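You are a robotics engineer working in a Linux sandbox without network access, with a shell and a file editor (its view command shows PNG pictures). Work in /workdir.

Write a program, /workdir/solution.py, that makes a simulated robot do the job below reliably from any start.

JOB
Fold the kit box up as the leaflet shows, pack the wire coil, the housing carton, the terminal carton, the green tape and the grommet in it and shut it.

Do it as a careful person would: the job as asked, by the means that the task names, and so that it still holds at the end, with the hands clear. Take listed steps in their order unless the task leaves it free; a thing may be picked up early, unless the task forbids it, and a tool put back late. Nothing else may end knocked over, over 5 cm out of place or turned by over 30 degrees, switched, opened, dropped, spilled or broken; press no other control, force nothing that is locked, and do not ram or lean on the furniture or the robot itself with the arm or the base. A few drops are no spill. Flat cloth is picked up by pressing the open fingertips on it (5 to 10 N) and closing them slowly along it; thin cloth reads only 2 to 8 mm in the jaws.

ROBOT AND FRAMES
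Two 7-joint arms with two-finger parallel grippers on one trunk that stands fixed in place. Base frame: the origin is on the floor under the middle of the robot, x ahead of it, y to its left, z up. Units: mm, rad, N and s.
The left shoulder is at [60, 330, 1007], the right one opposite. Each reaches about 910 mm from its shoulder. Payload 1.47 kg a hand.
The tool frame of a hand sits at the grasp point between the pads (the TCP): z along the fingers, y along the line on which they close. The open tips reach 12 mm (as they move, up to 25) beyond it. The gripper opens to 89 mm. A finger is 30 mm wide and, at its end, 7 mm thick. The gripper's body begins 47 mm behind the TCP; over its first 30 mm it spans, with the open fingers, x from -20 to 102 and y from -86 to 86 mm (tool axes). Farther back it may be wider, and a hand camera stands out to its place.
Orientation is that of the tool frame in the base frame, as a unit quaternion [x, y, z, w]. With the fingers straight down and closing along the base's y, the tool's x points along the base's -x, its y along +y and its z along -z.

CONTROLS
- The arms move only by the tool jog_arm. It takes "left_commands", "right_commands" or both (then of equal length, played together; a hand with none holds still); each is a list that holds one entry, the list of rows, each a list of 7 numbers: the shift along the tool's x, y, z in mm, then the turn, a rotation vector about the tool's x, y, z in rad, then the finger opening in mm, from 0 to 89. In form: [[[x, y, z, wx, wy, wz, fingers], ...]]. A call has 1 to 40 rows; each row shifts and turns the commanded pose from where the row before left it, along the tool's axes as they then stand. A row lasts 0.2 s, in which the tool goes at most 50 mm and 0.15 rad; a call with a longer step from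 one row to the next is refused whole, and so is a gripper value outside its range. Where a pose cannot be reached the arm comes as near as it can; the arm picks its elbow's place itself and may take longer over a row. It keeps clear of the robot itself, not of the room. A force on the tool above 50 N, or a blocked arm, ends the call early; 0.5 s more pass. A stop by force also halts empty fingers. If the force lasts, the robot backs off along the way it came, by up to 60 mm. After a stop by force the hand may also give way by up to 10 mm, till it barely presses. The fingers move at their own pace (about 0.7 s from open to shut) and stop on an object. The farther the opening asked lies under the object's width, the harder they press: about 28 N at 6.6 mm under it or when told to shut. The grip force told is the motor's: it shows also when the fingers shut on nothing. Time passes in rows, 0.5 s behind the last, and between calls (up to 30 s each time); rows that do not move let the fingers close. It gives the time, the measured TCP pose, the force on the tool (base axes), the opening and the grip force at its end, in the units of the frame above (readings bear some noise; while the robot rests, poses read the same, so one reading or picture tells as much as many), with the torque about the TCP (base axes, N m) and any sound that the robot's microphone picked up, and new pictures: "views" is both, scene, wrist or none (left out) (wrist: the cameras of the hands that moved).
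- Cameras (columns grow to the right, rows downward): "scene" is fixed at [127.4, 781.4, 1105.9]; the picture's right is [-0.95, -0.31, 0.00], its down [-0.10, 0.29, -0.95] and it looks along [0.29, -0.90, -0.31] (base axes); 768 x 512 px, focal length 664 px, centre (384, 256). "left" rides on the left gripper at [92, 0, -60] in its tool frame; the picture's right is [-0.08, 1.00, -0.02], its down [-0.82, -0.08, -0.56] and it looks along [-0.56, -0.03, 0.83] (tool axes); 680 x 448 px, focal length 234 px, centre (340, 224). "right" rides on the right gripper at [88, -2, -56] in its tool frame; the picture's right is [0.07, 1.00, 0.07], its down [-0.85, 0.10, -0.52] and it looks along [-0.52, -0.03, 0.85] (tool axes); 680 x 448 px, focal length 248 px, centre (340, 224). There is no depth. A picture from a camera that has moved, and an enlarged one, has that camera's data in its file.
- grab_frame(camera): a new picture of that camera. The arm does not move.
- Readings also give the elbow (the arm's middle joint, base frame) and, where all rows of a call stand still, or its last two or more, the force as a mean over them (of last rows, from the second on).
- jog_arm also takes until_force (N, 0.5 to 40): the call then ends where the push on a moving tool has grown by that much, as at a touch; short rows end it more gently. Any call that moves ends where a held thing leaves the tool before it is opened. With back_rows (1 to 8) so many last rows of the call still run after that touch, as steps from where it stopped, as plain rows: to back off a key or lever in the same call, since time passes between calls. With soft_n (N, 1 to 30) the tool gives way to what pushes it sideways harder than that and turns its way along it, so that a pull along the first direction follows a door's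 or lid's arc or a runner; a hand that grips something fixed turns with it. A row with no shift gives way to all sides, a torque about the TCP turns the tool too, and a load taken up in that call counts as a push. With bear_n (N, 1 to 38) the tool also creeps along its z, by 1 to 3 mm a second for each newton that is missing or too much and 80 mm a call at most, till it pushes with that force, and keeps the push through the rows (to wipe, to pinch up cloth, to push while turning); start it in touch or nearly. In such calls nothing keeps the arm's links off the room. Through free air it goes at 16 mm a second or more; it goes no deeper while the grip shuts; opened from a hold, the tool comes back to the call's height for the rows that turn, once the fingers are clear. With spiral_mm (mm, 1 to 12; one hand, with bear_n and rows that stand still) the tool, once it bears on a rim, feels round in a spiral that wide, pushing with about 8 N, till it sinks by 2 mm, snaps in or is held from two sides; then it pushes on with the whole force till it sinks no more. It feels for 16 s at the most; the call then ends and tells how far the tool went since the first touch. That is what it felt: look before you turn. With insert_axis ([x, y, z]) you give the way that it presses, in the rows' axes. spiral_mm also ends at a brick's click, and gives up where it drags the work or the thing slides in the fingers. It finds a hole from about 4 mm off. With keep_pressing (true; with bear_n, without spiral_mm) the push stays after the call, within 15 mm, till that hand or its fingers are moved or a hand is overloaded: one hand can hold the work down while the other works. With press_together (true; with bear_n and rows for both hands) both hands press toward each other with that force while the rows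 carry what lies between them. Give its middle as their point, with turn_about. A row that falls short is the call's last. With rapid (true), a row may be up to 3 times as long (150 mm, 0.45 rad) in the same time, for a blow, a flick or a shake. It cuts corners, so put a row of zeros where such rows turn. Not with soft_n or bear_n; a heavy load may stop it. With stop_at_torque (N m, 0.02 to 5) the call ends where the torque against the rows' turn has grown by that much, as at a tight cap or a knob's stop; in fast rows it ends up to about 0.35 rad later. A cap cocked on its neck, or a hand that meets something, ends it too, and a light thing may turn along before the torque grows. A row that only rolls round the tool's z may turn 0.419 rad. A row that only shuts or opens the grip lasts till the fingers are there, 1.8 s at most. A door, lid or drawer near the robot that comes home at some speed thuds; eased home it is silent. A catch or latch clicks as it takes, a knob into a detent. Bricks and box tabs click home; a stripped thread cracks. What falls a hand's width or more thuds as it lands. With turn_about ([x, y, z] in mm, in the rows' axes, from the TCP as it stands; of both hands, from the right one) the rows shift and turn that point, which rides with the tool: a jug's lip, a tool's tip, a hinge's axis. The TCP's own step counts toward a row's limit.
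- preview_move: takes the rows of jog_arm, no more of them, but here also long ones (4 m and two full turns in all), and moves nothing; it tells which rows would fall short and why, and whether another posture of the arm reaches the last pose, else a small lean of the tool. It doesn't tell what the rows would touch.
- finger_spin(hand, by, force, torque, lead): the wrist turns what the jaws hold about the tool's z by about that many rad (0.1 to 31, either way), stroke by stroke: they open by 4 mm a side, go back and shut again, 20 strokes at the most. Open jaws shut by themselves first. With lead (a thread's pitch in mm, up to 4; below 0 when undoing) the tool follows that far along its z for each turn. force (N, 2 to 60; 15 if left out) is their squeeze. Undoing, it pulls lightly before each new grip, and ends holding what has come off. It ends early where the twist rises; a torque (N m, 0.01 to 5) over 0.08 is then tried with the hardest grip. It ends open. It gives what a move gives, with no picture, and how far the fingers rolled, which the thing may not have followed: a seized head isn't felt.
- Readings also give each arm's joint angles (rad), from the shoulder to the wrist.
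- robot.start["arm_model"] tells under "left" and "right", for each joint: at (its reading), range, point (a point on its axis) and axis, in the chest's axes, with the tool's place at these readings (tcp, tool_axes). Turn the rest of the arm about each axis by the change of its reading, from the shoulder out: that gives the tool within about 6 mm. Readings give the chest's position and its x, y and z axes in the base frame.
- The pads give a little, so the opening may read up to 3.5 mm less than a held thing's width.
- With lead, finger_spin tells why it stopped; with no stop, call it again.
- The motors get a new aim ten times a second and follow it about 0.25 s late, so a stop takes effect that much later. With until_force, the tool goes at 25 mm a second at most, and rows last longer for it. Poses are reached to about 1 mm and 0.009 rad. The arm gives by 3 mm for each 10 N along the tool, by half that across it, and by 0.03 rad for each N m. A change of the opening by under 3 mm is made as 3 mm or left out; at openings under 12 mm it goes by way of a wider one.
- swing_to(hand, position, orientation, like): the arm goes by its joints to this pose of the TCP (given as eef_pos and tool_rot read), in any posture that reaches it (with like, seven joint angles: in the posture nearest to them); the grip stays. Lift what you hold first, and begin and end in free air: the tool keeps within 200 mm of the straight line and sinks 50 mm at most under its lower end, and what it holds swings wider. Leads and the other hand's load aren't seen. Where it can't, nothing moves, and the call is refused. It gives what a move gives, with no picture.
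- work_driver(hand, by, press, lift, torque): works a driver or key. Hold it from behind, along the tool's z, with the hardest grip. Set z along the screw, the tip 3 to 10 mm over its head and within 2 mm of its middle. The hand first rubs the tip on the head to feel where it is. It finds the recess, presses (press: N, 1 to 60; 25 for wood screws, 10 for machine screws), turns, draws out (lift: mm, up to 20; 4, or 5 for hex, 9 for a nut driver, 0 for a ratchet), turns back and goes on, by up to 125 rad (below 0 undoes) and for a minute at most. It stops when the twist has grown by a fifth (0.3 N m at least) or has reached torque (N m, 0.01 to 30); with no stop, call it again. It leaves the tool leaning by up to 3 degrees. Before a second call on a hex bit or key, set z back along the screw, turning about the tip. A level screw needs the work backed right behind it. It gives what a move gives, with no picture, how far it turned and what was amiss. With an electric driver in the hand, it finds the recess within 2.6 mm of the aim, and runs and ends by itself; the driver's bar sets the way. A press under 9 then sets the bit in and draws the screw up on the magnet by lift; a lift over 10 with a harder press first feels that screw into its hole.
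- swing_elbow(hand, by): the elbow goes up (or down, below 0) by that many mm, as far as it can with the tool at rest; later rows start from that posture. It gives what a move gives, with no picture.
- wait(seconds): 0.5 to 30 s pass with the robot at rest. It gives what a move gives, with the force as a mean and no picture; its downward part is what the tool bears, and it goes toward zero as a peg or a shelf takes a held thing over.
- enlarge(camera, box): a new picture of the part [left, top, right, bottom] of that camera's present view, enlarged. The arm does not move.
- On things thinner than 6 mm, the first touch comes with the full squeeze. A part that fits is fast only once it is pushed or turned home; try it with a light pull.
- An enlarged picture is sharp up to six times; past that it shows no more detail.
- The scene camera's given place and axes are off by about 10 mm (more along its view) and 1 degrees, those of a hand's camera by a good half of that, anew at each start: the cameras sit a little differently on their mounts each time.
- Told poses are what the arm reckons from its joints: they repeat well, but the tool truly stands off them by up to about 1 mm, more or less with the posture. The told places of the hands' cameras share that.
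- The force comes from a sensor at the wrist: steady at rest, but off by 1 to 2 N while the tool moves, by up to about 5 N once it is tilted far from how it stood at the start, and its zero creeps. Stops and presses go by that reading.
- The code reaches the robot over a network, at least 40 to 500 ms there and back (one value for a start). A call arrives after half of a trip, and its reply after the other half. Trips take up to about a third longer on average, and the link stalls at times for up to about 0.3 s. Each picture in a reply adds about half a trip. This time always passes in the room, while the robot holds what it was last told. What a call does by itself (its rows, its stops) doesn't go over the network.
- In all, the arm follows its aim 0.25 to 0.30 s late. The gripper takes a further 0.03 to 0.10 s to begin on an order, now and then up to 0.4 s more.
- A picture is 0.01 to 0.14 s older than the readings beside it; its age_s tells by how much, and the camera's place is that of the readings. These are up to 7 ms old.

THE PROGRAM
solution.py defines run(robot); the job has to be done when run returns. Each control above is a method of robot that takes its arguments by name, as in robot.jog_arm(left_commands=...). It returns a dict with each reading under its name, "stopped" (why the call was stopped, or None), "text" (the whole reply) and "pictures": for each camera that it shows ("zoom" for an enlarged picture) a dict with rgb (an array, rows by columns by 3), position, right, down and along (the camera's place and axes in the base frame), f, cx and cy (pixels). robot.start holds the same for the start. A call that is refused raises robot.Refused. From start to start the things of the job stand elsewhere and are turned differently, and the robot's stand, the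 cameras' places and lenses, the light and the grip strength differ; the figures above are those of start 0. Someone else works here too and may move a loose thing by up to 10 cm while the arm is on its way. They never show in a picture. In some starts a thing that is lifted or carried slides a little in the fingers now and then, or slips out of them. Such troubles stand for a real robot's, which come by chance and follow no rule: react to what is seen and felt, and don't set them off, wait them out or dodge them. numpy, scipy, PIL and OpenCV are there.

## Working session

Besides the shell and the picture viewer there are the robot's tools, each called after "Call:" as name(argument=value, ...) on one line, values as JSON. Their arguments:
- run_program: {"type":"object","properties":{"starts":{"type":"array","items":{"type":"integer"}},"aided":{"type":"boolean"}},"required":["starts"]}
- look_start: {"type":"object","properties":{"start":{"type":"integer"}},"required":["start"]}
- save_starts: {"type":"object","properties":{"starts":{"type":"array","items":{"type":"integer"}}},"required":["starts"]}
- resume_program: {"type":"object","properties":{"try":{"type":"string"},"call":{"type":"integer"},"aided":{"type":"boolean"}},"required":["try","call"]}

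Start 0 reads:
time_s: 0.0
left_eef_pos: [389.0, 45.9, 1085.7]
left_tool_rot: [0.0, 1.0, 0.001, 0.0]
left_ft_force: [0.0, 0.0, 0.0]
left_ft_torque: [0.0, 0.0, 0.0]
left_gripper_width: 88.8
left_grip_force: 0.0
left_joint angles: [0.639, -0.147, 0.068, 1.861, 0.009, 1.429, -2.438]
left_elbow: [65.1, 321.8, 1305.0]
right_eef_pos: [188.7, -593.8, 978.9]
right_tool_rot: [0.0, 1.0, 0.001, 0.0]
right_ft_force: [0.0, 0.0, 0.0]
right_ft_torque: [0.0, 0.0, 0.0]
right_gripper_width: 88.8
right_grip_force: 0.0
right_joint angles: [-0.979, -0.634, -0.115, 2.562, -0.073, 1.211, 2.094]
right_elbow: [-18.0, -223.9, 1274.1]
chest position: [-0.2, 0.1, 1007.0]
chest axes: [[1.0, 0.0, 0.0], [0.0, 1.0, 0.0], [0.0, 0.0, 1.0]]
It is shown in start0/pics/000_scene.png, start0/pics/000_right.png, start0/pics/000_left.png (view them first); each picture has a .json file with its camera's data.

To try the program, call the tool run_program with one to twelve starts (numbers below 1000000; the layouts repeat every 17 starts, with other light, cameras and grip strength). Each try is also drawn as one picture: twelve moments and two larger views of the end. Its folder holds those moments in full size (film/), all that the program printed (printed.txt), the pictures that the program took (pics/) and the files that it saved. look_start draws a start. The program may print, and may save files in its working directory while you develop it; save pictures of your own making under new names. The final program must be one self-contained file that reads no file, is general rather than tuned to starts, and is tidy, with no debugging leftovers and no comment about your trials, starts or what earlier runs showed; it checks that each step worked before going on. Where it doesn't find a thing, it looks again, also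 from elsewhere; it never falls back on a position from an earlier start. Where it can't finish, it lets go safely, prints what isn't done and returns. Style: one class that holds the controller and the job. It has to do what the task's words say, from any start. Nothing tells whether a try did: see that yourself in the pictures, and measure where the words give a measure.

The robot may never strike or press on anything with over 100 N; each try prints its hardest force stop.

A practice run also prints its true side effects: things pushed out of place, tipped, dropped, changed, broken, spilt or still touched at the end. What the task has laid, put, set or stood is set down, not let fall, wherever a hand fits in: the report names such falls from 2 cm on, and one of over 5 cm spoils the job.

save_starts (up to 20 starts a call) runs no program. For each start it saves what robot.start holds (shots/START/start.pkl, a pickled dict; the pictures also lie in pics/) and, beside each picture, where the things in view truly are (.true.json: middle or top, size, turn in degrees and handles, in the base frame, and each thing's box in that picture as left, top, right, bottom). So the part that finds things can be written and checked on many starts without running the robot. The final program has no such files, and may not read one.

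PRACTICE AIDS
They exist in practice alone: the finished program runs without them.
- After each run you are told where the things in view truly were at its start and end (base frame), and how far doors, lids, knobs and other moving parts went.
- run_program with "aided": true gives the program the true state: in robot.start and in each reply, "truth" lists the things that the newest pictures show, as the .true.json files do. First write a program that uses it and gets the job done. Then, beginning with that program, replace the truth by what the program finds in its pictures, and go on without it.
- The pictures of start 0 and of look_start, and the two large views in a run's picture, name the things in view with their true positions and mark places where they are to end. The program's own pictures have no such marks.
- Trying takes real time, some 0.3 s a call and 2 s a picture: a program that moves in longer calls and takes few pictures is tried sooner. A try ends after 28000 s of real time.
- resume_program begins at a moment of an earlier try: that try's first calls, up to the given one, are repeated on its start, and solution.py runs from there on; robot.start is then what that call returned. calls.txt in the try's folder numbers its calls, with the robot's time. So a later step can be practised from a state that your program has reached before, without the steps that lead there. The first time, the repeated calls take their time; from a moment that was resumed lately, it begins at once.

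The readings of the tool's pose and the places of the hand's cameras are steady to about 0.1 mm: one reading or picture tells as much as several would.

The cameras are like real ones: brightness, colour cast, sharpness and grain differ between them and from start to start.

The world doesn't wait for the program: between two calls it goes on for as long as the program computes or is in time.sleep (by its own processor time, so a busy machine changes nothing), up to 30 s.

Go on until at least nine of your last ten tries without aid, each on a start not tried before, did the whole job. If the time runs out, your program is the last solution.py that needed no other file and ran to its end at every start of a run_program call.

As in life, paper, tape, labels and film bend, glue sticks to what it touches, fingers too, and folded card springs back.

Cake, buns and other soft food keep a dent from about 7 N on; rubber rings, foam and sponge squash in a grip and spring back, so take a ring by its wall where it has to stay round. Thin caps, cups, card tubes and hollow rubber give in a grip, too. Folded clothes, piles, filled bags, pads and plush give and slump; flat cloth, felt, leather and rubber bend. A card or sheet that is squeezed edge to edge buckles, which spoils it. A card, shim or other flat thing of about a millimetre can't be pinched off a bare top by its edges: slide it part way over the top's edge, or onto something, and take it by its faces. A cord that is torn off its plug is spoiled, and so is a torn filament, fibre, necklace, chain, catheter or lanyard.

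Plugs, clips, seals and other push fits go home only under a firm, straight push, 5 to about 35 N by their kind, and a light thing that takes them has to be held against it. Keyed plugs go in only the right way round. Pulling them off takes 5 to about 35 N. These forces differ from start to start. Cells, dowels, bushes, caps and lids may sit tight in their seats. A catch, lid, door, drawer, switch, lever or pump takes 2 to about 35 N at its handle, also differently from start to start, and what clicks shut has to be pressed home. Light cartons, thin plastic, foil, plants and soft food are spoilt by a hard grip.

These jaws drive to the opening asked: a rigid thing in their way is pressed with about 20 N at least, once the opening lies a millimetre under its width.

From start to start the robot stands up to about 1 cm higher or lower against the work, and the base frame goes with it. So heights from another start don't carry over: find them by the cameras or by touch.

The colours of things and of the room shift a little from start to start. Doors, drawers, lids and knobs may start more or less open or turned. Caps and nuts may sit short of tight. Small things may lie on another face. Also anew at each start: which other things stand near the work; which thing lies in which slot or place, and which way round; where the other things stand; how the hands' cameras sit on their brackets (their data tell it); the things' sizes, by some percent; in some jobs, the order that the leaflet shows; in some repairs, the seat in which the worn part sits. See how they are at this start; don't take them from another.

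```bash
cd /workdir && ls -laR . | head -50 && cat start0/pics/*.json; nproc; free -g; python3 -c "import cv2, scipy, numpy; print(cv2.__version__, scipy.__version__, numpy.__version__)"; pip list 2>/dev/null
```

```text
.:
total 16
drwxr-xr-x  4 agent agent 4096 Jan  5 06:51 .
drwxr-xr-x 22 root  root  4096 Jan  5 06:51 ..
drwxr-xr-x  2 agent agent 4096 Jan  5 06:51 pics
drwxr-xr-x  3 agent agent 4096 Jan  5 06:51 start0

./pics:
total 8
drwxr-xr-x 2 agent agent 4096 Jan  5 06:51 .
drwxr-xr-x 4 agent agent 4096 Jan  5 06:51 ..

./start0:
total 12
drwxr-xr-x 3 agent agent 4096 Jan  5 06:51 .
drwxr-xr-x 4 agent agent 4096 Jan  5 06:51 ..
drwxr-xr-x 2 agent agent 4096 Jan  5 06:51 pics

./start0/pics:
total 1408
drwxr-xr-x 2 agent agent   4096 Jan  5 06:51 .
drwxr-xr-x 3 agent agent   4096 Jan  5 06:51 ..
-rw-r--r-- 1 agent agent    195 Jan  1  1970 000_left.json
-rw-r--r-- 1 agent agent 474862 Jan  1  1970 000_left.png
-rw-r--r-- 1 agent agent    198 Jan  1  1970 000_right.json
-rw-r--r-- 1 agent agent 426707 Jan  1  1970 000_right.png
-rw-r--r-- 1 agent agent    197 Jan  1  1970 000_scene.json
-rw-r--r-- 1 agent agent 513183 Jan  1  1970 000_scene.png
{"position": [296.4, 46.0, 1144.7], "right": [0.0832, 0.9963, 0.0229], "down": [0.8229, -0.0816, 0.5624], "along": [0.5622, -0.028, -0.8266], "f": 233.8, "cx": 340.0, "cy": 224.0, "age_s": 0.056}{"position": [99.9, -595.3, 1034.6], "right": [-0.0673, 0.9951, -0.0718], "down": [0.8514, 0.0948, 0.5158], "along": [0.5202, -0.0264, -0.8536], "f": 248.2, "cx": 340.0, "cy": 224.0, "age_s": 0.024}{"position": [127.4, 781.4, 1105.9], "right": [-0.9513, -0.3084, 0.0], "down": [-0.0952, 0.2937, -0.9511], "along": [0.2933, -0.9048, -0.3088], "f": 664.4, "cx": 384.0, "cy": 256.0, "age_s": 0.098}2
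               total        used        free      shared  buff/cache   available
Mem:               3           0           3           0           0           3
Swap:              0           0           0
4.12.0 1.16.1 2.3.5
```

View /workdir/start0/pics/000_scene.png

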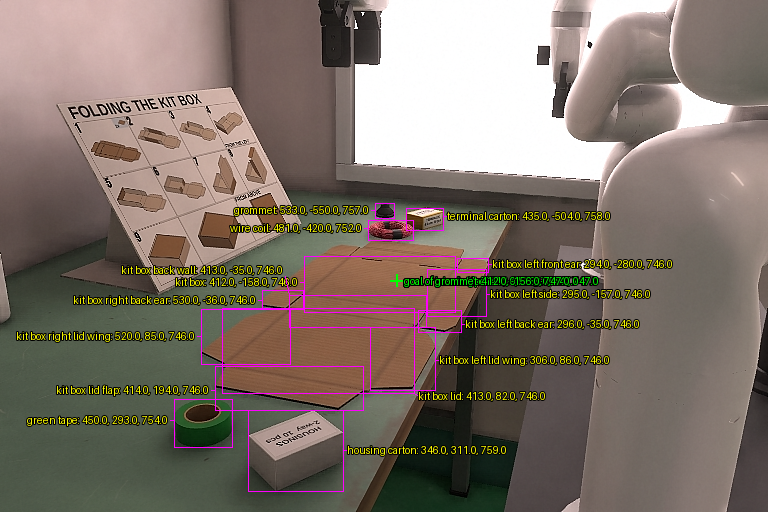

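View /workdir/start0/pics/000_right.png

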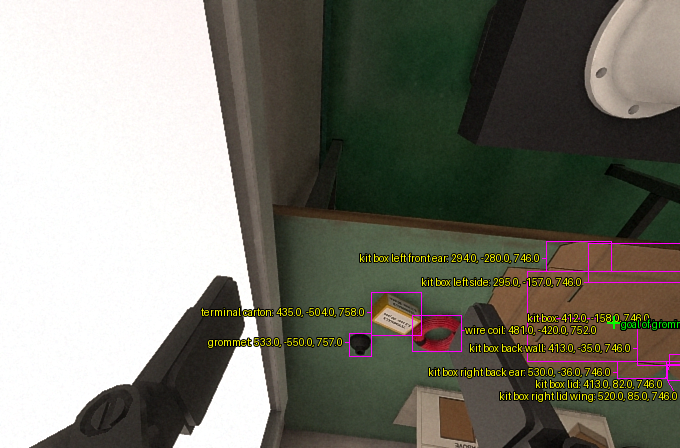

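View /workdir/start0/pics/000_left.png

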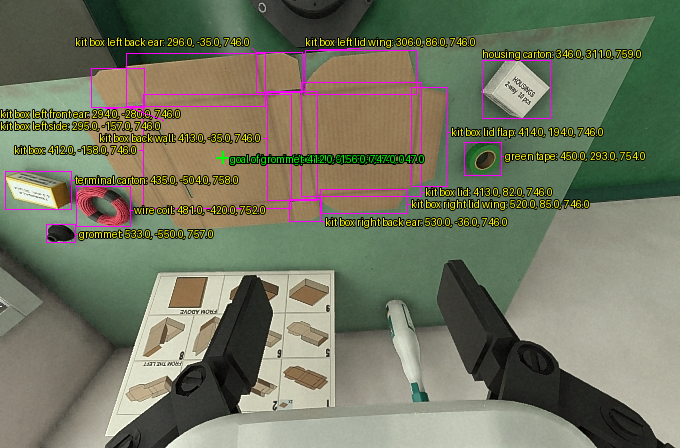

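Call:
save_starts(starts=[0,1,2,3,4,5,6,7,8,9,10,11,12,13,14,15,16])

```text
shots/0: start.pkl, pics/000_scene.true.json, pics/000_right.true.json, pics/000_left.true.json
shots/1: start.pkl, pics/000_scene.true.json, pics/000_right.true.json, pics/000_left.true.json
shots/2: start.pkl, pics/000_scene.true.json, pics/000_right.true.json, pics/000_left.true.json
shots/3: start.pkl, pics/000_scene.true.json, pics/000_right.true.json, pics/000_left.true.json
shots/4: start.pkl, pics/000_scene.true.json, pics/000_right.true.json, pics/000_left.true.json
shots/5: start.pkl, pics/000_scene.true.json, pics/000_right.true.json, pics/000_left.true.json
shots/6: start.pkl, pics/000_scene.true.json, pics/000_right.true.json, pics/000_left.true.json
shots/7: start.pkl, pics/000_scene.true.json, pics/000_right.true.json, pics/000_left.true.json
shots/8: start.pkl, pics/000_scene.true.json, pics/000_right.true.json, pics/000_left.true.json
shots/9: start.pkl, pics/000_scene.true.json, pics/000_right.true.json, pics/000_left.true.json
shots/10: start.pkl, pics/000_scene.true.json, pics/000_right.true.json, pics/000_left.true.json
shots/11: start.pkl, pics/000_scene.true.json, pics/000_right.true.json, pics/000_left.true.json
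shots/12: start.pkl, pics/000_scene.true.json, pics/000_right.true.json, pics/000_left.true.json
shots/13: start.pkl, pics/000_scene.true.json, pics/000_right.true.json, pics/000_left.true.json
shots/14: start.pkl, pics/000_scene.true.json, pics/000_right.true.json, pics/000_left.true.json
shots/15: start.pkl, pics/000_scene.true.json, pics/000_right.true.json, pics/000_left.true.json
shots/16: start.pkl, pics/000_scene.true.json, pics/000_right.true.json, pics/000_left.true.json
```

```bash
cd /workdir; ls -R shots | head -30; cat shots/0/pics/*scene.true.json
```

```text
shots:
0
1
10
11
12
13
14
15
16
2
3
4
5
6
7
8
9

shots/0:
pics
start.pkl

shots/0/pics:
000_left.json
000_left.png
000_left.true.json
000_right.json
000_right.png
000_right.true.json
{"time_s": 0.0, "things": [{"name": "kit box", "centre": [412.0, -158.0, 746.0], "size": [183.0, 193.0, 3.0], "yaw": 0.0, "tilt": 0, "foot_top_z": [744.0, 747.0], "box": [304, 256, 455, 312]}, {"name": "wire coil", "centre": [481.0, -420.0, 752.0], "corners": [[448.0, -395.0, 759.0], [458.0, -455.0, 759.0], [518.0, -441.0, 759.0], [498.0, -382.0, 759.0]], "top_z": 760.0, "box": [368, 220, 413, 240]}, {"name": "kit box inside", "top": [412.0, -156.0, 747.0], "size": [156.0, 156.0], "yaw": 0.0}, {"name": "housing carton", "centre": [346.0, 311.0, 759.0], "size": [68.0, 47.0, 30.0], "yaw": 56.0, "tilt": 0, "foot_top_z": [744.0, 774.0], "box": [248, 410, 343, 491]}, {"name": "terminal carton", "centre": [435.0, -504.0, 758.0], "size": [66.0, 45.0, 28.0], "yaw": -115.0, "tilt": 0, "foot_top_z": [744.0, 772.0], "box": [406, 208, 443, 230]}, {"name": "green tape", "centre": [450.0, 293.0, 754.0], "size": [52.0, 52.0, 20.0], "yaw": 120.0, "tilt": 0, "foot_top_z": [744.0, 764.0], "box": [174, 399, 232, 447]}, {"name": "grommet",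 "centre": [533.0, -550.0, 757.0], "size": [40.0, 40.0, 26.0], "yaw": 47.0, "tilt": 0, "foot_top_z": [744.0, 770.0], "box": [375, 203, 394, 218]}, {"name": "kit box lid", "centre": [413.0, 82.0, 746.0], "moves": "turns", "axis": [1.0, 0.0, 0.0], "pivot": [413.0, -10.0, 746.0], "now": 0.0, "shut_open": [90.0, 0.0], "box": [222, 308, 414, 393]}, {"name": "kit box back wall", "centre": [413.0, -35.0, 746.0], "moves": "turns", "axis": [1.0, 0.0, 0.0], "pivot": [412.0, -61.0, 746.0], "now": -0.0, "shut_open": [90.0, 0.0], "box": [289, 295, 426, 327]}, {"name": "kit box left lid wing", "centre": [306.0, 86.0, 746.0], "handles": [[291.0, 97.0, 746.0]], "moves": "turns", "axis": [0.0, 1.0, 0.0], "pivot": [326.0, 82.0, 746.0], "now": 0.0, "shut_open": [90.0, 0.0], "box": [370, 327, 435, 390]}, {"name": "kit box left back ear", "centre": [296.0, -35.0, 746.0], "handles": [[306.0, -13.0, 746.0]], "moves": "turns", "axis": [1.0, 0.0, 0.0], "pivot": [295.0, -64.0, 746.0], "now": 0.0, "shut_open": [90.0, 0.0], "box": [418, 310, 461, 332]}, {"name": "kit box right lid wing", "centre": [520.0, 85.0, 746.0], "handles": [[535.0, 96.0, 746.0]], "moves": "turns", "axis": [0.0, -1.0, 0.0], "pivot": [500.0, 81.0, 746.0], "now": 0.0, "shut_open": [90.0, 0.0], "box": [201, 309, 290, 364]}, {"name": "kit box lid flap", "centre": [414.0, 194.0, 746.0], "handles": [[414.0, 208.0, 746.0]], "moves": "turns", "axis": [1.0, 0.0, 0.0], "pivot": [414.0, 173.0, 746.0], "now": 0.0, "shut_open": [90.0, 0.0], "box": [215, 366, 363, 410]}, {"name": "kit box right back ear", "centre": [530.0, -36.0, 746.0], "handles": [[525.0, -14.0, 746.0]], "moves": "turns", "axis": [1.0, 0.0, 0.0], "pivot": [530.0, -65.0, 746.0], "now": 0.0, "shut_open": [90.0, 0.0], "box": [262, 290, 303, 309]}, {"name": "kit box left front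 ear", "centre": [294.0, -280.0, 746.0], "handles": [[305.0, -302.0, 746.0]], "moves": "turns", "axis": [-1.0, 0.0, 0.0], "pivot": [294.0, -250.0, 746.0], "now": -0.0, "shut_open": [90.0, 0.0], "box": [457, 258, 488, 272]}, {"name": "kit box left side", "centre": [295.0, -157.0, 746.0], "moves": "turns", "axis": [0.0, 1.0, 0.0], "pivot": [321.0, -157.0, 746.0], "now": 0.0, "shut_open": [90.0, 0.0], "box": [427, 269, 486, 316]}]}
```

```bash
cd /workdir && cat > dump.py <<'E'
import json,sys,glob
for s in map(int,sys.argv[1:]):
    d={}
    for f in glob.glob(f'shots/{s}/pics/*.true.json'):
        for t in json.load(open(f))['things']:
            t.pop('box',None); d[t['name']]=t
    print('== start',s)
    for k in sorted(d): print({a:b for a,b in d[k].items()})
E
python3 dump.py 0 1 2 3; python3 -c "
import pickle
d=pickle.load(open('shots/0/start.pkl','rb'))
for k,v in d.items():
    if k!='pictures': print(k,v)
print({k:(v.shape if hasattr(v,'shape') else v) for k,v in d['pictures']['scene'].items()})
"
```

```text
== start 0
{'name': 'green tape', 'centre': [450.0, 293.0, 754.0], 'size': [52.0, 52.0, 20.0], 'yaw': 120.0, 'tilt': 0, 'foot_top_z': [744.0, 764.0]}
{'name': 'grommet', 'centre': [533.0, -550.0, 757.0], 'size': [40.0, 40.0, 26.0], 'yaw': 47.0, 'tilt': 0, 'foot_top_z': [744.0, 770.0]}
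{'name': 'housing carton', 'centre': [346.0, 311.0, 759.0], 'size': [68.0, 47.0, 30.0], 'yaw': 56.0, 'tilt': 0, 'foot_top_z': [744.0, 774.0]}
{'name': 'kit box', 'centre': [412.0, -158.0, 746.0], 'size': [183.0, 193.0, 3.0], 'yaw': 0.0, 'tilt': 0, 'foot_top_z': [744.0, 747.0]}
{'name': 'kit box back wall', 'centre': [413.0, -35.0, 746.0], 'moves': 'turns', 'axis': [1.0, 0.0, 0.0], 'pivot': [412.0, -61.0, 746.0], 'now': -0.0, 'shut_open': [90.0, 0.0]}
{'name': 'kit box inside', 'top': [412.0, -156.0, 747.0], 'size': [156.0, 156.0], 'yaw': 0.0}
{'name': 'kit box left back ear', 'centre': [296.0, -35.0, 746.0], 'handles': [[306.0, -13.0, 746.0]], 'moves': 'turns', 'axis': [1.0, 0.0, 0.0], 'pivot': [295.0, -64.0, 746.0], 'now': 0.0, 'shut_open': [90.0, 0.0]}
{'name': 'kit box left front ear', 'centre': [294.0, -280.0, 746.0], 'handles': [[305.0, -302.0, 746.0]], 'moves': 'turns', 'axis': [-1.0, 0.0, 0.0], 'pivot': [294.0, -250.0, 746.0], 'now': -0.0, 'shut_open': [90.0, 0.0]}
{'name': 'kit box left lid wing', 'centre': [306.0, 86.0, 746.0], 'handles': [[291.0, 97.0, 746.0]], 'moves': 'turns', 'axis': [0.0, 1.0, 0.0], 'pivot': [326.0, 82.0, 746.0], 'now': 0.0, 'shut_open': [90.0, 0.0]}
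{'name': 'kit box left side', 'centre': [295.0, -157.0, 746.0], 'moves': 'turns', 'axis': [0.0, 1.0, 0.0], 'pivot': [321.0, -157.0, 746.0], 'now': 0.0, 'shut_open': [90.0, 0.0]}
{'name': 'kit box lid', 'centre': [413.0, 82.0, 746.0], 'moves': 'turns', 'axis': [1.0, 0.0, 0.0], 'pivot': [413.0, -10.0, 746.0], 'now': 0.0, 'shut_open': [90.0, 0.0]}
{'name': 'kit box lid flap', 'centre': [414.0, 194.0, 746.0], 'handles': [[414.0, 208.0, 746.0]], 'moves': 'turns', 'axis': [1.0, 0.0, 0.0], 'pivot': [414.0, 173.0, 746.0], 'now': 0.0, 'shut_open': [90.0, 0.0]}
{'name': 'kit box right back ear', 'centre': [530.0, -36.0, 746.0], 'handles': [[525.0, -14.0, 746.0]], 'moves': 'turns', 'axis': [1.0, 0.0, 0.0], 'pivot': [530.0, -65.0, 746.0], 'now': 0.0, 'shut_open': [90.0, 0.0]}
{'name': 'kit box right lid wing', 'centre': [520.0, 85.0, 746.0], 'handles': [[535.0, 96.0, 746.0]], 'moves': 'turns', 'axis': [0.0, -1.0, 0.0], 'pivot': [500.0, 81.0, 746.0], 'now': 0.0, 'shut_open': [90.0, 0.0]}
{'name': 'terminal carton', 'centre': [435.0, -504.0, 758.0], 'size': [66.0, 45.0, 28.0], 'yaw': -115.0, 'tilt': 0, 'foot_top_z': [744.0, 772.0]}
{'name': 'wire coil', 'centre': [481.0, -420.0, 752.0], 'corners': [[448.0, -395.0, 759.0], [458.0, -455.0, 759.0], [518.0, -441.0, 759.0], [498.0, -382.0, 759.0]], 'top_z': 760.0}
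== start 1
{'name': 'green tape', 'centre': [466.0, -395.0, 752.0], 'size': [54.0, 54.0, 19.0], 'yaw': -146.0, 'tilt': 0, 'foot_top_z': [743.0, 762.0]}
{'name': 'grommet', 'centre': [595.0, 370.0, 755.0], 'size': [42.0, 42.0, 25.0], 'yaw': -174.0, 'tilt': 0, 'foot_top_z': [743.0, 767.0]}
{'name': 'housing carton', 'centre': [433.0, -319.0, 758.0], 'size': [66.0, 45.0, 31.0], 'yaw': 107.0, 'tilt': 0, 'foot_top_z': [743.0, 774.0]}
{'name': 'kit box', 'centre': [516.0, -93.0, 744.0], 'size': [183.0, 193.0, 3.0], 'yaw': 45.0, 'tilt': 0, 'foot_top_z': [743.0, 746.0]}
{'name': 'kit box back wall', 'centre': [430.0, -6.0, 744.0], 'moves': 'turns', 'axis': [0.71, 0.7, 0.0], 'pivot': [448.0, -24.0, 744.0], 'now': -0.0, 'shut_open': [90.0, 0.0]}
{'name': 'kit box front wall', 'centre': [602.0, -181.0, 744.0], 'moves': 'turns', 'axis': [-0.71, -0.7, 0.0], 'pivot': [584.0, -162.0, 744.0], 'now': -0.0, 'shut_open': [90.0, 0.0]}
{'name': 'kit box inner wall', 'centre': [642.0, -221.0, 744.0], 'handles': [[654.0, -234.0, 744.0]], 'moves': 'turns', 'axis': [-0.71, -0.7, 0.0], 'pivot': [624.0, -203.0, 744.0], 'now': -0.0, 'shut_open': [90.0, 0.0]}
{'name': 'kit box inside', 'top': [515.0, -92.0, 746.0], 'size': [156.0, 156.0], 'yaw': 45.0}
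{'name': 'kit box left front ear', 'centre': [518.0, -263.0, 744.0], 'handles': [[542.0, -272.0, 744.0]], 'moves': 'turns', 'axis': [-0.71, -0.7, 0.0], 'pivot': [497.0, -242.0, 744.0], 'now': -0.0, 'shut_open': [90.0, 0.0]}
{'name': 'kit box left side', 'centre': [433.0, -175.0, 744.0], 'moves': 'turns', 'axis': [-0.7, 0.71, 0.0], 'pivot': [451.0, -157.0, 744.0], 'now': 0.0, 'shut_open': [90.0, 0.0]}
{'name': 'kit box lid', 'centre': [348.0, 77.0, 744.0], 'moves': 'turns', 'axis': [0.71, 0.7, 0.0], 'pivot': [413.0, 12.0, 744.0], 'now': -0.0, 'shut_open': [90.0, 0.0]}
{'name': 'kit box right front ear', 'centre': [685.0, -99.0, 744.0], 'handles': [[698.0, -118.0, 744.0]], 'moves': 'turns', 'axis': [-0.71, -0.7, 0.0], 'pivot': [665.0, -77.0, 744.0], 'now': -0.0, 'shut_open': [90.0, 0.0]}
{'name': 'kit box right lid wing', 'centre': [422.0, 155.0, 744.0], 'handles': [[425.0, 174.0, 744.0]], 'moves': 'turns', 'axis': [0.7, -0.71, 0.0], 'pivot': [410.0, 138.0, 744.0], 'now': 0.0, 'shut_open': [90.0, 0.0]}
{'name': 'kit box wall top', 'centre': [622.0, -201.0, 744.0], 'moves': 'turns', 'axis': [-0.71, -0.7, 0.0], 'pivot': [620.0, -199.0, 744.0], 'now': -0.0, 'shut_open': [90.0, 0.0]}
{'name': 'terminal carton', 'centre': [460.0, 356.0, 756.0], 'size': [58.0, 39.0, 27.0], 'yaw': -65.0, 'tilt': 0, 'foot_top_z': [743.0, 770.0]}
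{'name': 'wire coil', 'centre': [699.0, -403.0, 751.0], 'corners': [[677.0, -370.0, 757.0], [668.0, -428.0, 757.0], [727.0, -432.0, 757.0], [726.0, -373.0, 757.0]], 'top_z': 759.0}
== start 2
{'name': 'green tape', 'centre': [436.0, -467.0, 743.0], 'size': [50.0, 50.0, 20.0], 'yaw': 23.0, 'tilt': 0, 'foot_top_z': [734.0, 753.0]}
{'name': 'grommet', 'centre': [432.0, 13.0, 748.0], 'size': [43.0, 43.0, 28.0], 'yaw': -151.0, 'tilt': 0, 'foot_top_z': [734.0, 761.0]}
{'name': 'housing carton', 'centre': [651.0, 191.0, 749.0], 'size': [66.0, 45.0, 31.0], 'yaw': 66.0, 'tilt': 0, 'foot_top_z': [734.0, 765.0]}
{'name': 'kit box', 'centre': [533.0, -202.0, 735.0], 'size': [183.0, 193.0, 3.0], 'yaw': -17.0, 'tilt': 0, 'foot_top_z': [734.0, 737.0]}
{'name': 'kit box back wall', 'centre': [568.0, -85.0, 735.0], 'moves': 'turns', 'axis': [0.96, -0.29, 0.0], 'pivot': [561.0, -110.0, 735.0], 'now': -0.0, 'shut_open': [90.0, 0.0]}
{'name': 'kit box front wall', 'centre': [497.0, -319.0, 735.0], 'moves': 'turns', 'axis': [-0.96, 0.29, 0.0], 'pivot': [505.0, -295.0, 735.0], 'now': -0.0, 'shut_open': [90.0, 0.0]}
{'name': 'kit box inner wall', 'centre': [481.0, -374.0, 735.0], 'handles': [[476.0, -390.0, 735.0]], 'moves': 'turns', 'axis': [-0.96, 0.29, 0.0], 'pivot': [488.0, -350.0, 735.0], 'now': 0.0, 'shut_open': [90.0, 0.0]}
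{'name': 'kit box inside', 'top': [533.0, -201.0, 737.0], 'size': [156.0, 156.0], 'yaw': -17.0}
{'name': 'kit box left back ear', 'centre': [456.0, -52.0, 735.0], 'handles': [[472.0, -34.0, 735.0]], 'moves': 'turns', 'axis': [0.96, -0.29, 0.0], 'pivot': [447.0, -79.0, 735.0], 'now': 0.0, 'shut_open': [90.0, 0.0]}
{'name': 'kit box left front ear', 'centre': [385.0, -286.0, 735.0], 'handles': [[388.0, -310.0, 735.0]], 'moves': 'turns', 'axis': [-0.96, 0.29, 0.0], 'pivot': [393.0, -257.0, 735.0], 'now': -0.0, 'shut_open': [90.0, 0.0]}
{'name': 'kit box left lid wing', 'centre': [500.0, 61.0, 735.0], 'handles': [[489.0, 77.0, 735.0]], 'moves': 'turns', 'axis': [0.29, 0.96, 0.0], 'pivot': [519.0, 52.0, 735.0], 'now': 0.0, 'shut_open': [90.0, 0.0]}
{'name': 'kit box left side', 'centre': [420.0, -168.0, 735.0], 'moves': 'turns', 'axis': [0.29, 0.96, 0.0], 'pivot': [445.0, -176.0, 735.0], 'now': 0.0, 'shut_open': [90.0, 0.0]}
{'name': 'kit box lid', 'centre': [602.0, 27.0, 735.0], 'moves': 'turns', 'axis': [0.96, -0.29, 0.0], 'pivot': [575.0, -61.0, 735.0], 'now': 0.0, 'shut_open': [90.0, 0.0]}
{'name': 'kit box wall top', 'centre': [489.0, -347.0, 735.0], 'moves': 'turns', 'axis': [-0.96, 0.29, 0.0], 'pivot': [490.0, -343.0, 735.0], 'now': -0.0, 'shut_open': [90.0, 0.0]}
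{'name': 'terminal carton', 'centre': [534.0, -542.0, 747.0], 'size': [64.0, 44.0, 26.0], 'yaw': 20.0, 'tilt': 0, 'foot_top_z': [734.0, 760.0]}
{'name': 'wire coil', 'centre': [719.0, -567.0, 742.0], 'corners': [[690.0, -540.0, 748.0], [694.0, -598.0, 748.0], [752.0, -590.0, 748.0], [738.0, -532.0, 748.0]], 'top_z': 749.0}
== start 3
{'name': 'green tape', 'centre': [503.0, -273.0, 747.0], 'size': [53.0, 53.0, 19.0], 'yaw': -140.0, 'tilt': 0, 'foot_top_z': [738.0, 757.0]}
{'name': 'grommet', 'centre': [424.0, 349.0, 750.0], 'size': [43.0, 43.0, 24.0], 'yaw': 51.0, 'tilt': 0, 'foot_top_z': [738.0, 762.0]}
{'name': 'housing carton', 'centre': [647.0, 395.0, 754.0], 'size': [75.0, 51.0, 32.0], 'yaw': -138.0, 'tilt': 0, 'foot_top_z': [738.0, 770.0]}
{'name': 'kit box', 'centre': [632.0, -16.0, 739.0], 'size': [183.0, 193.0, 3.0], 'yaw': 14.0, 'tilt': 0, 'foot_top_z': [738.0, 741.0]}
{'name': 'kit box back wall', 'centre': [603.0, 103.0, 739.0], 'moves': 'turns', 'axis': [0.97, 0.24, 0.0], 'pivot': [609.0, 78.0, 739.0], 'now': -0.0, 'shut_open': [90.0, 0.0]}
{'name': 'kit box front wall', 'centre': [661.0, -135.0, 739.0], 'moves': 'turns', 'axis': [-0.97, -0.24, 0.0], 'pivot': [655.0, -110.0, 739.0], 'now': -0.0, 'shut_open': [90.0, 0.0]}
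{'name': 'kit box inner wall', 'centre': [675.0, -190.0, 739.0], 'handles': [[679.0, -207.0, 739.0]], 'moves': 'turns', 'axis': [-0.97, -0.24, 0.0], 'pivot': [669.0, -166.0, 739.0], 'now': 0.0, 'shut_open': [90.0, 0.0]}
{'name': 'kit box inside', 'top': [632.0, -14.0, 741.0], 'size': [156.0, 156.0], 'yaw': 14.0}
{'name': 'kit box left back ear', 'centre': [489.0, 75.0, 739.0], 'handles': [[494.0, 98.0, 739.0]], 'moves': 'turns', 'axis': [0.97, 0.24, 0.0], 'pivot': [496.0, 47.0, 739.0], 'now': 0.0, 'shut_open': [90.0, 0.0]}
{'name': 'kit box left front ear', 'centre': [548.0, -163.0, 739.0], 'handles': [[563.0, -182.0, 739.0]], 'moves': 'turns', 'axis': [-0.97, -0.24, 0.0], 'pivot': [540.0, -134.0, 739.0], 'now': -0.0, 'shut_open': [90.0, 0.0]}
{'name': 'kit box left lid wing', 'centre': [470.0, 194.0, 739.0], 'handles': [[453.0, 202.0, 739.0]], 'moves': 'turns', 'axis': [-0.24, 0.97, 0.0], 'pivot': [491.0, 196.0, 739.0], 'now': 0.0, 'shut_open': [90.0, 0.0]}
{'name': 'kit box left side', 'centre': [518.0, -44.0, 739.0], 'moves': 'turns', 'axis': [-0.24, 0.97, 0.0], 'pivot': [543.0, -38.0, 739.0], 'now': 0.0, 'shut_open': [90.0, 0.0]}
{'name': 'kit box lid', 'centre': [575.0, 217.0, 739.0], 'moves': 'turns', 'axis': [0.97, 0.24, 0.0], 'pivot': [597.0, 128.0, 739.0], 'now': 0.0, 'shut_open': [90.0, 0.0]}
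{'name': 'kit box wall top', 'centre': [668.0, -163.0, 739.0], 'moves': 'turns', 'axis': [-0.97, -0.24, 0.0], 'pivot': [667.0, -159.0, 739.0], 'now': -0.0, 'shut_open': [90.0, 0.0]}
{'name': 'terminal carton', 'centre': [592.0, -336.0, 751.0], 'size': [58.0, 40.0, 28.0], 'yaw': -95.0, 'tilt': 0, 'foot_top_z': [738.0, 765.0]}
{'name': 'wire coil', 'centre': [782.0, -339.0, 746.0], 'corners': [[749.0, -322.0, 753.0], [767.0, -373.0, 753.0], [818.0, -351.0, 753.0], [790.0, -303.0, 753.0]], 'top_z': 755.0}
stopped None
text time_s: 0.0
left_eef_pos: [389.0, 45.9, 1085.7]
left_tool_rot: [0.0, 1.0, 0.001, 0.0]
left_ft_force: [0.0, 0.0, 0.0]
left_ft_torque: [0.0, 0.0, 0.0]
left_gripper_width: 88.8
left_grip_force: 0.0
left_joint angles: [0.639, -0.147, 0.068, 1.861, 0.009, 1.429, -2.438]
left_elbow: [65.1, 321.8, 1305.0]
right_eef_pos: [188.7, -593.8, 978.9]
right_tool_rot: [0.0, 1.0, 0.001, 0.0]
right_ft_force: [0.0, 0.0, 0.0]
right_ft_torque: [0.0, 0.0, 0.0]
right_gripper_width: 88.8
right_grip_force: 0.0
right_joint angles: [-0.979, -0.634, -0.115, 2.562, -0.073, 1.211, 2.094]
right_elbow: [-18.0, -223.9, 1274.1]
chest position: [-0.2, 0.1, 1007.0]
chest axes: [[1.0, 0.0, 0.0], [0.0, 1.0, 0.0], [0.0, 0.0, 1.0]]
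time_s 0.0
left_eef_pos [389.0, 45.9, 1085.7]
left_tool_rot [0.0, 1.0, 0.001, 0.0]
left_ft_force [0.0, 0.0, 0.0]
left_ft_torque [0.0, 0.0, 0.0]
left_gripper_width 88.8
left_grip_force 0.0
left_joint angles [0.639, -0.147, 0.068, 1.861, 0.009, 1.429, -2.438]
left_elbow [65.1, 321.8, 1305.0]
right_eef_pos [188.7, -593.8, 978.9]
right_tool_rot [0.0, 1.0, 0.001, 0.0]
right_ft_force [0.0, 0.0, 0.0]
right_ft_torque [0.0, 0.0, 0.0]
right_gripper_width 88.8
right_grip_force 0.0
right_joint angles [-0.979, -0.634, -0.115, 2.562, -0.073, 1.211, 2.094]
right_elbow [-18.0, -223.9, 1274.1]
chest position [-0.2, 0.1, 1007.0]
chest axes [[1.0, 0.0, 0.0], [0.0, 1.0, 0.0], [0.0, 0.0, 1.0]]
arm_model {'left': {'at': [0.63827, -0.14661, 0.06824, 1.85982, 0.00873, 1.4296, -2.43735], 'range': [[-3.05433, 3.05433], [-2.02458, 2.05949], [-3.05433, 3.05433], [-0.05236, 3.15905], [-3.05433, 3.05433], [-1.65806, 3.10669], [-3.05433, 3.05433]], 'point': [[60.0, 330.0, 0.0], [60.0, 330.0, 0.0], [25.6, 355.5, 289.9], [65.1, 321.8, 297.5], [331.3, 94.5, 325.5], [331.3, 94.5, 325.5], [389.2, 45.4, 228.4]], 'axis': [[0.0, 0.0, -1.0], [0.5959, 0.8031, 0.0], [0.1174, -0.0871, -0.9893], [0.6487, 0.761, 0.01], [-0.7542, 0.641, 0.1423], [0.6478, 0.7618, 0.0014], [0.0002, -0.002, 1.0]], 'slides': [False, False, False, False, False, False, False], 'tcp': [389.1, 45.7, 78.6], 'tool_axes': [[-1.0, 0.0005, 0.0002], [0.0005, 1.0, 0.002], [-0.0002, 0.002, -1.0]]}, 'right': {'at': [-0.97983, -0.63321, -0.11519, 2.56179, -0.07278, 1.21196, 2.09457], 'range': [[-3.05433, 3.05433], [-2.02458, 2.05949], [-3.05433, 3.05433], [-0.05236, 3.15905], [-3.05433, 3.05433], [-1.65806, 3.10669], [-3.05433, 3.05433]], 'point': [[60.0, -330.0, 0.0], [60.0, -330.0, 0.0], [-36.6, -186.0, 236.2], [-18.2, -224.3, 267.1], [150.8, -528.3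, 218.7], [150.8, -528.3, 218.7], [188.8, -594.0, 121.6]], 'axis': [[0.0, 0.0, 1.0], [0.8304, 0.5572, 0.0], [-0.3297, 0.4914, 0.8061], [0.8765, 0.4765, 0.068], [0.468, -0.8105, -0.3523], [0.866, 0.5, 0.0], [-0.0006, 0.001, -1.0]], 'slides': [False, False, False, False, False, False, False], 'tcp': [188.7, -593.9, -28.2], 'tool_axes': [[-1.0, 0.0001, 0.0006], [0.0002, 1.0, 0.001], [-0.0006, 0.001, -1.0]]}}
{'position': (3,), 'right': (3,), 'down': (3,), 'along': (3,), 'f': 664.4, 'cx': 384.0, 'cy': 256.0, 'age_s': 0.098, 'rgb': (512, 768, 3)}
```

```bash
cd /workdir && mkdir -p v && python3 -c "
import pickle,numpy as np,cv2
for cam in ['scene','left','right']:
    ims=[]
    for s in range(16):
        d=pickle.load(open(f'shots/{s}/start.pkl','rb'))
        im=cv2.resize(d['pictures'][cam]['rgb'][:,:,::-1],(480,320),interpolation=cv2.INTER_AREA)
        cv2.putText(im,str(s),(5,25),0,1,(0,0,255),2)
        ims.append(im)
    cv2.imwrite(f'v/all_{cam}.png',np.vstack([np.hstack(ims[i*4:i*4+4]) for i in range(4)]))
"
```

```text
(no output)
```

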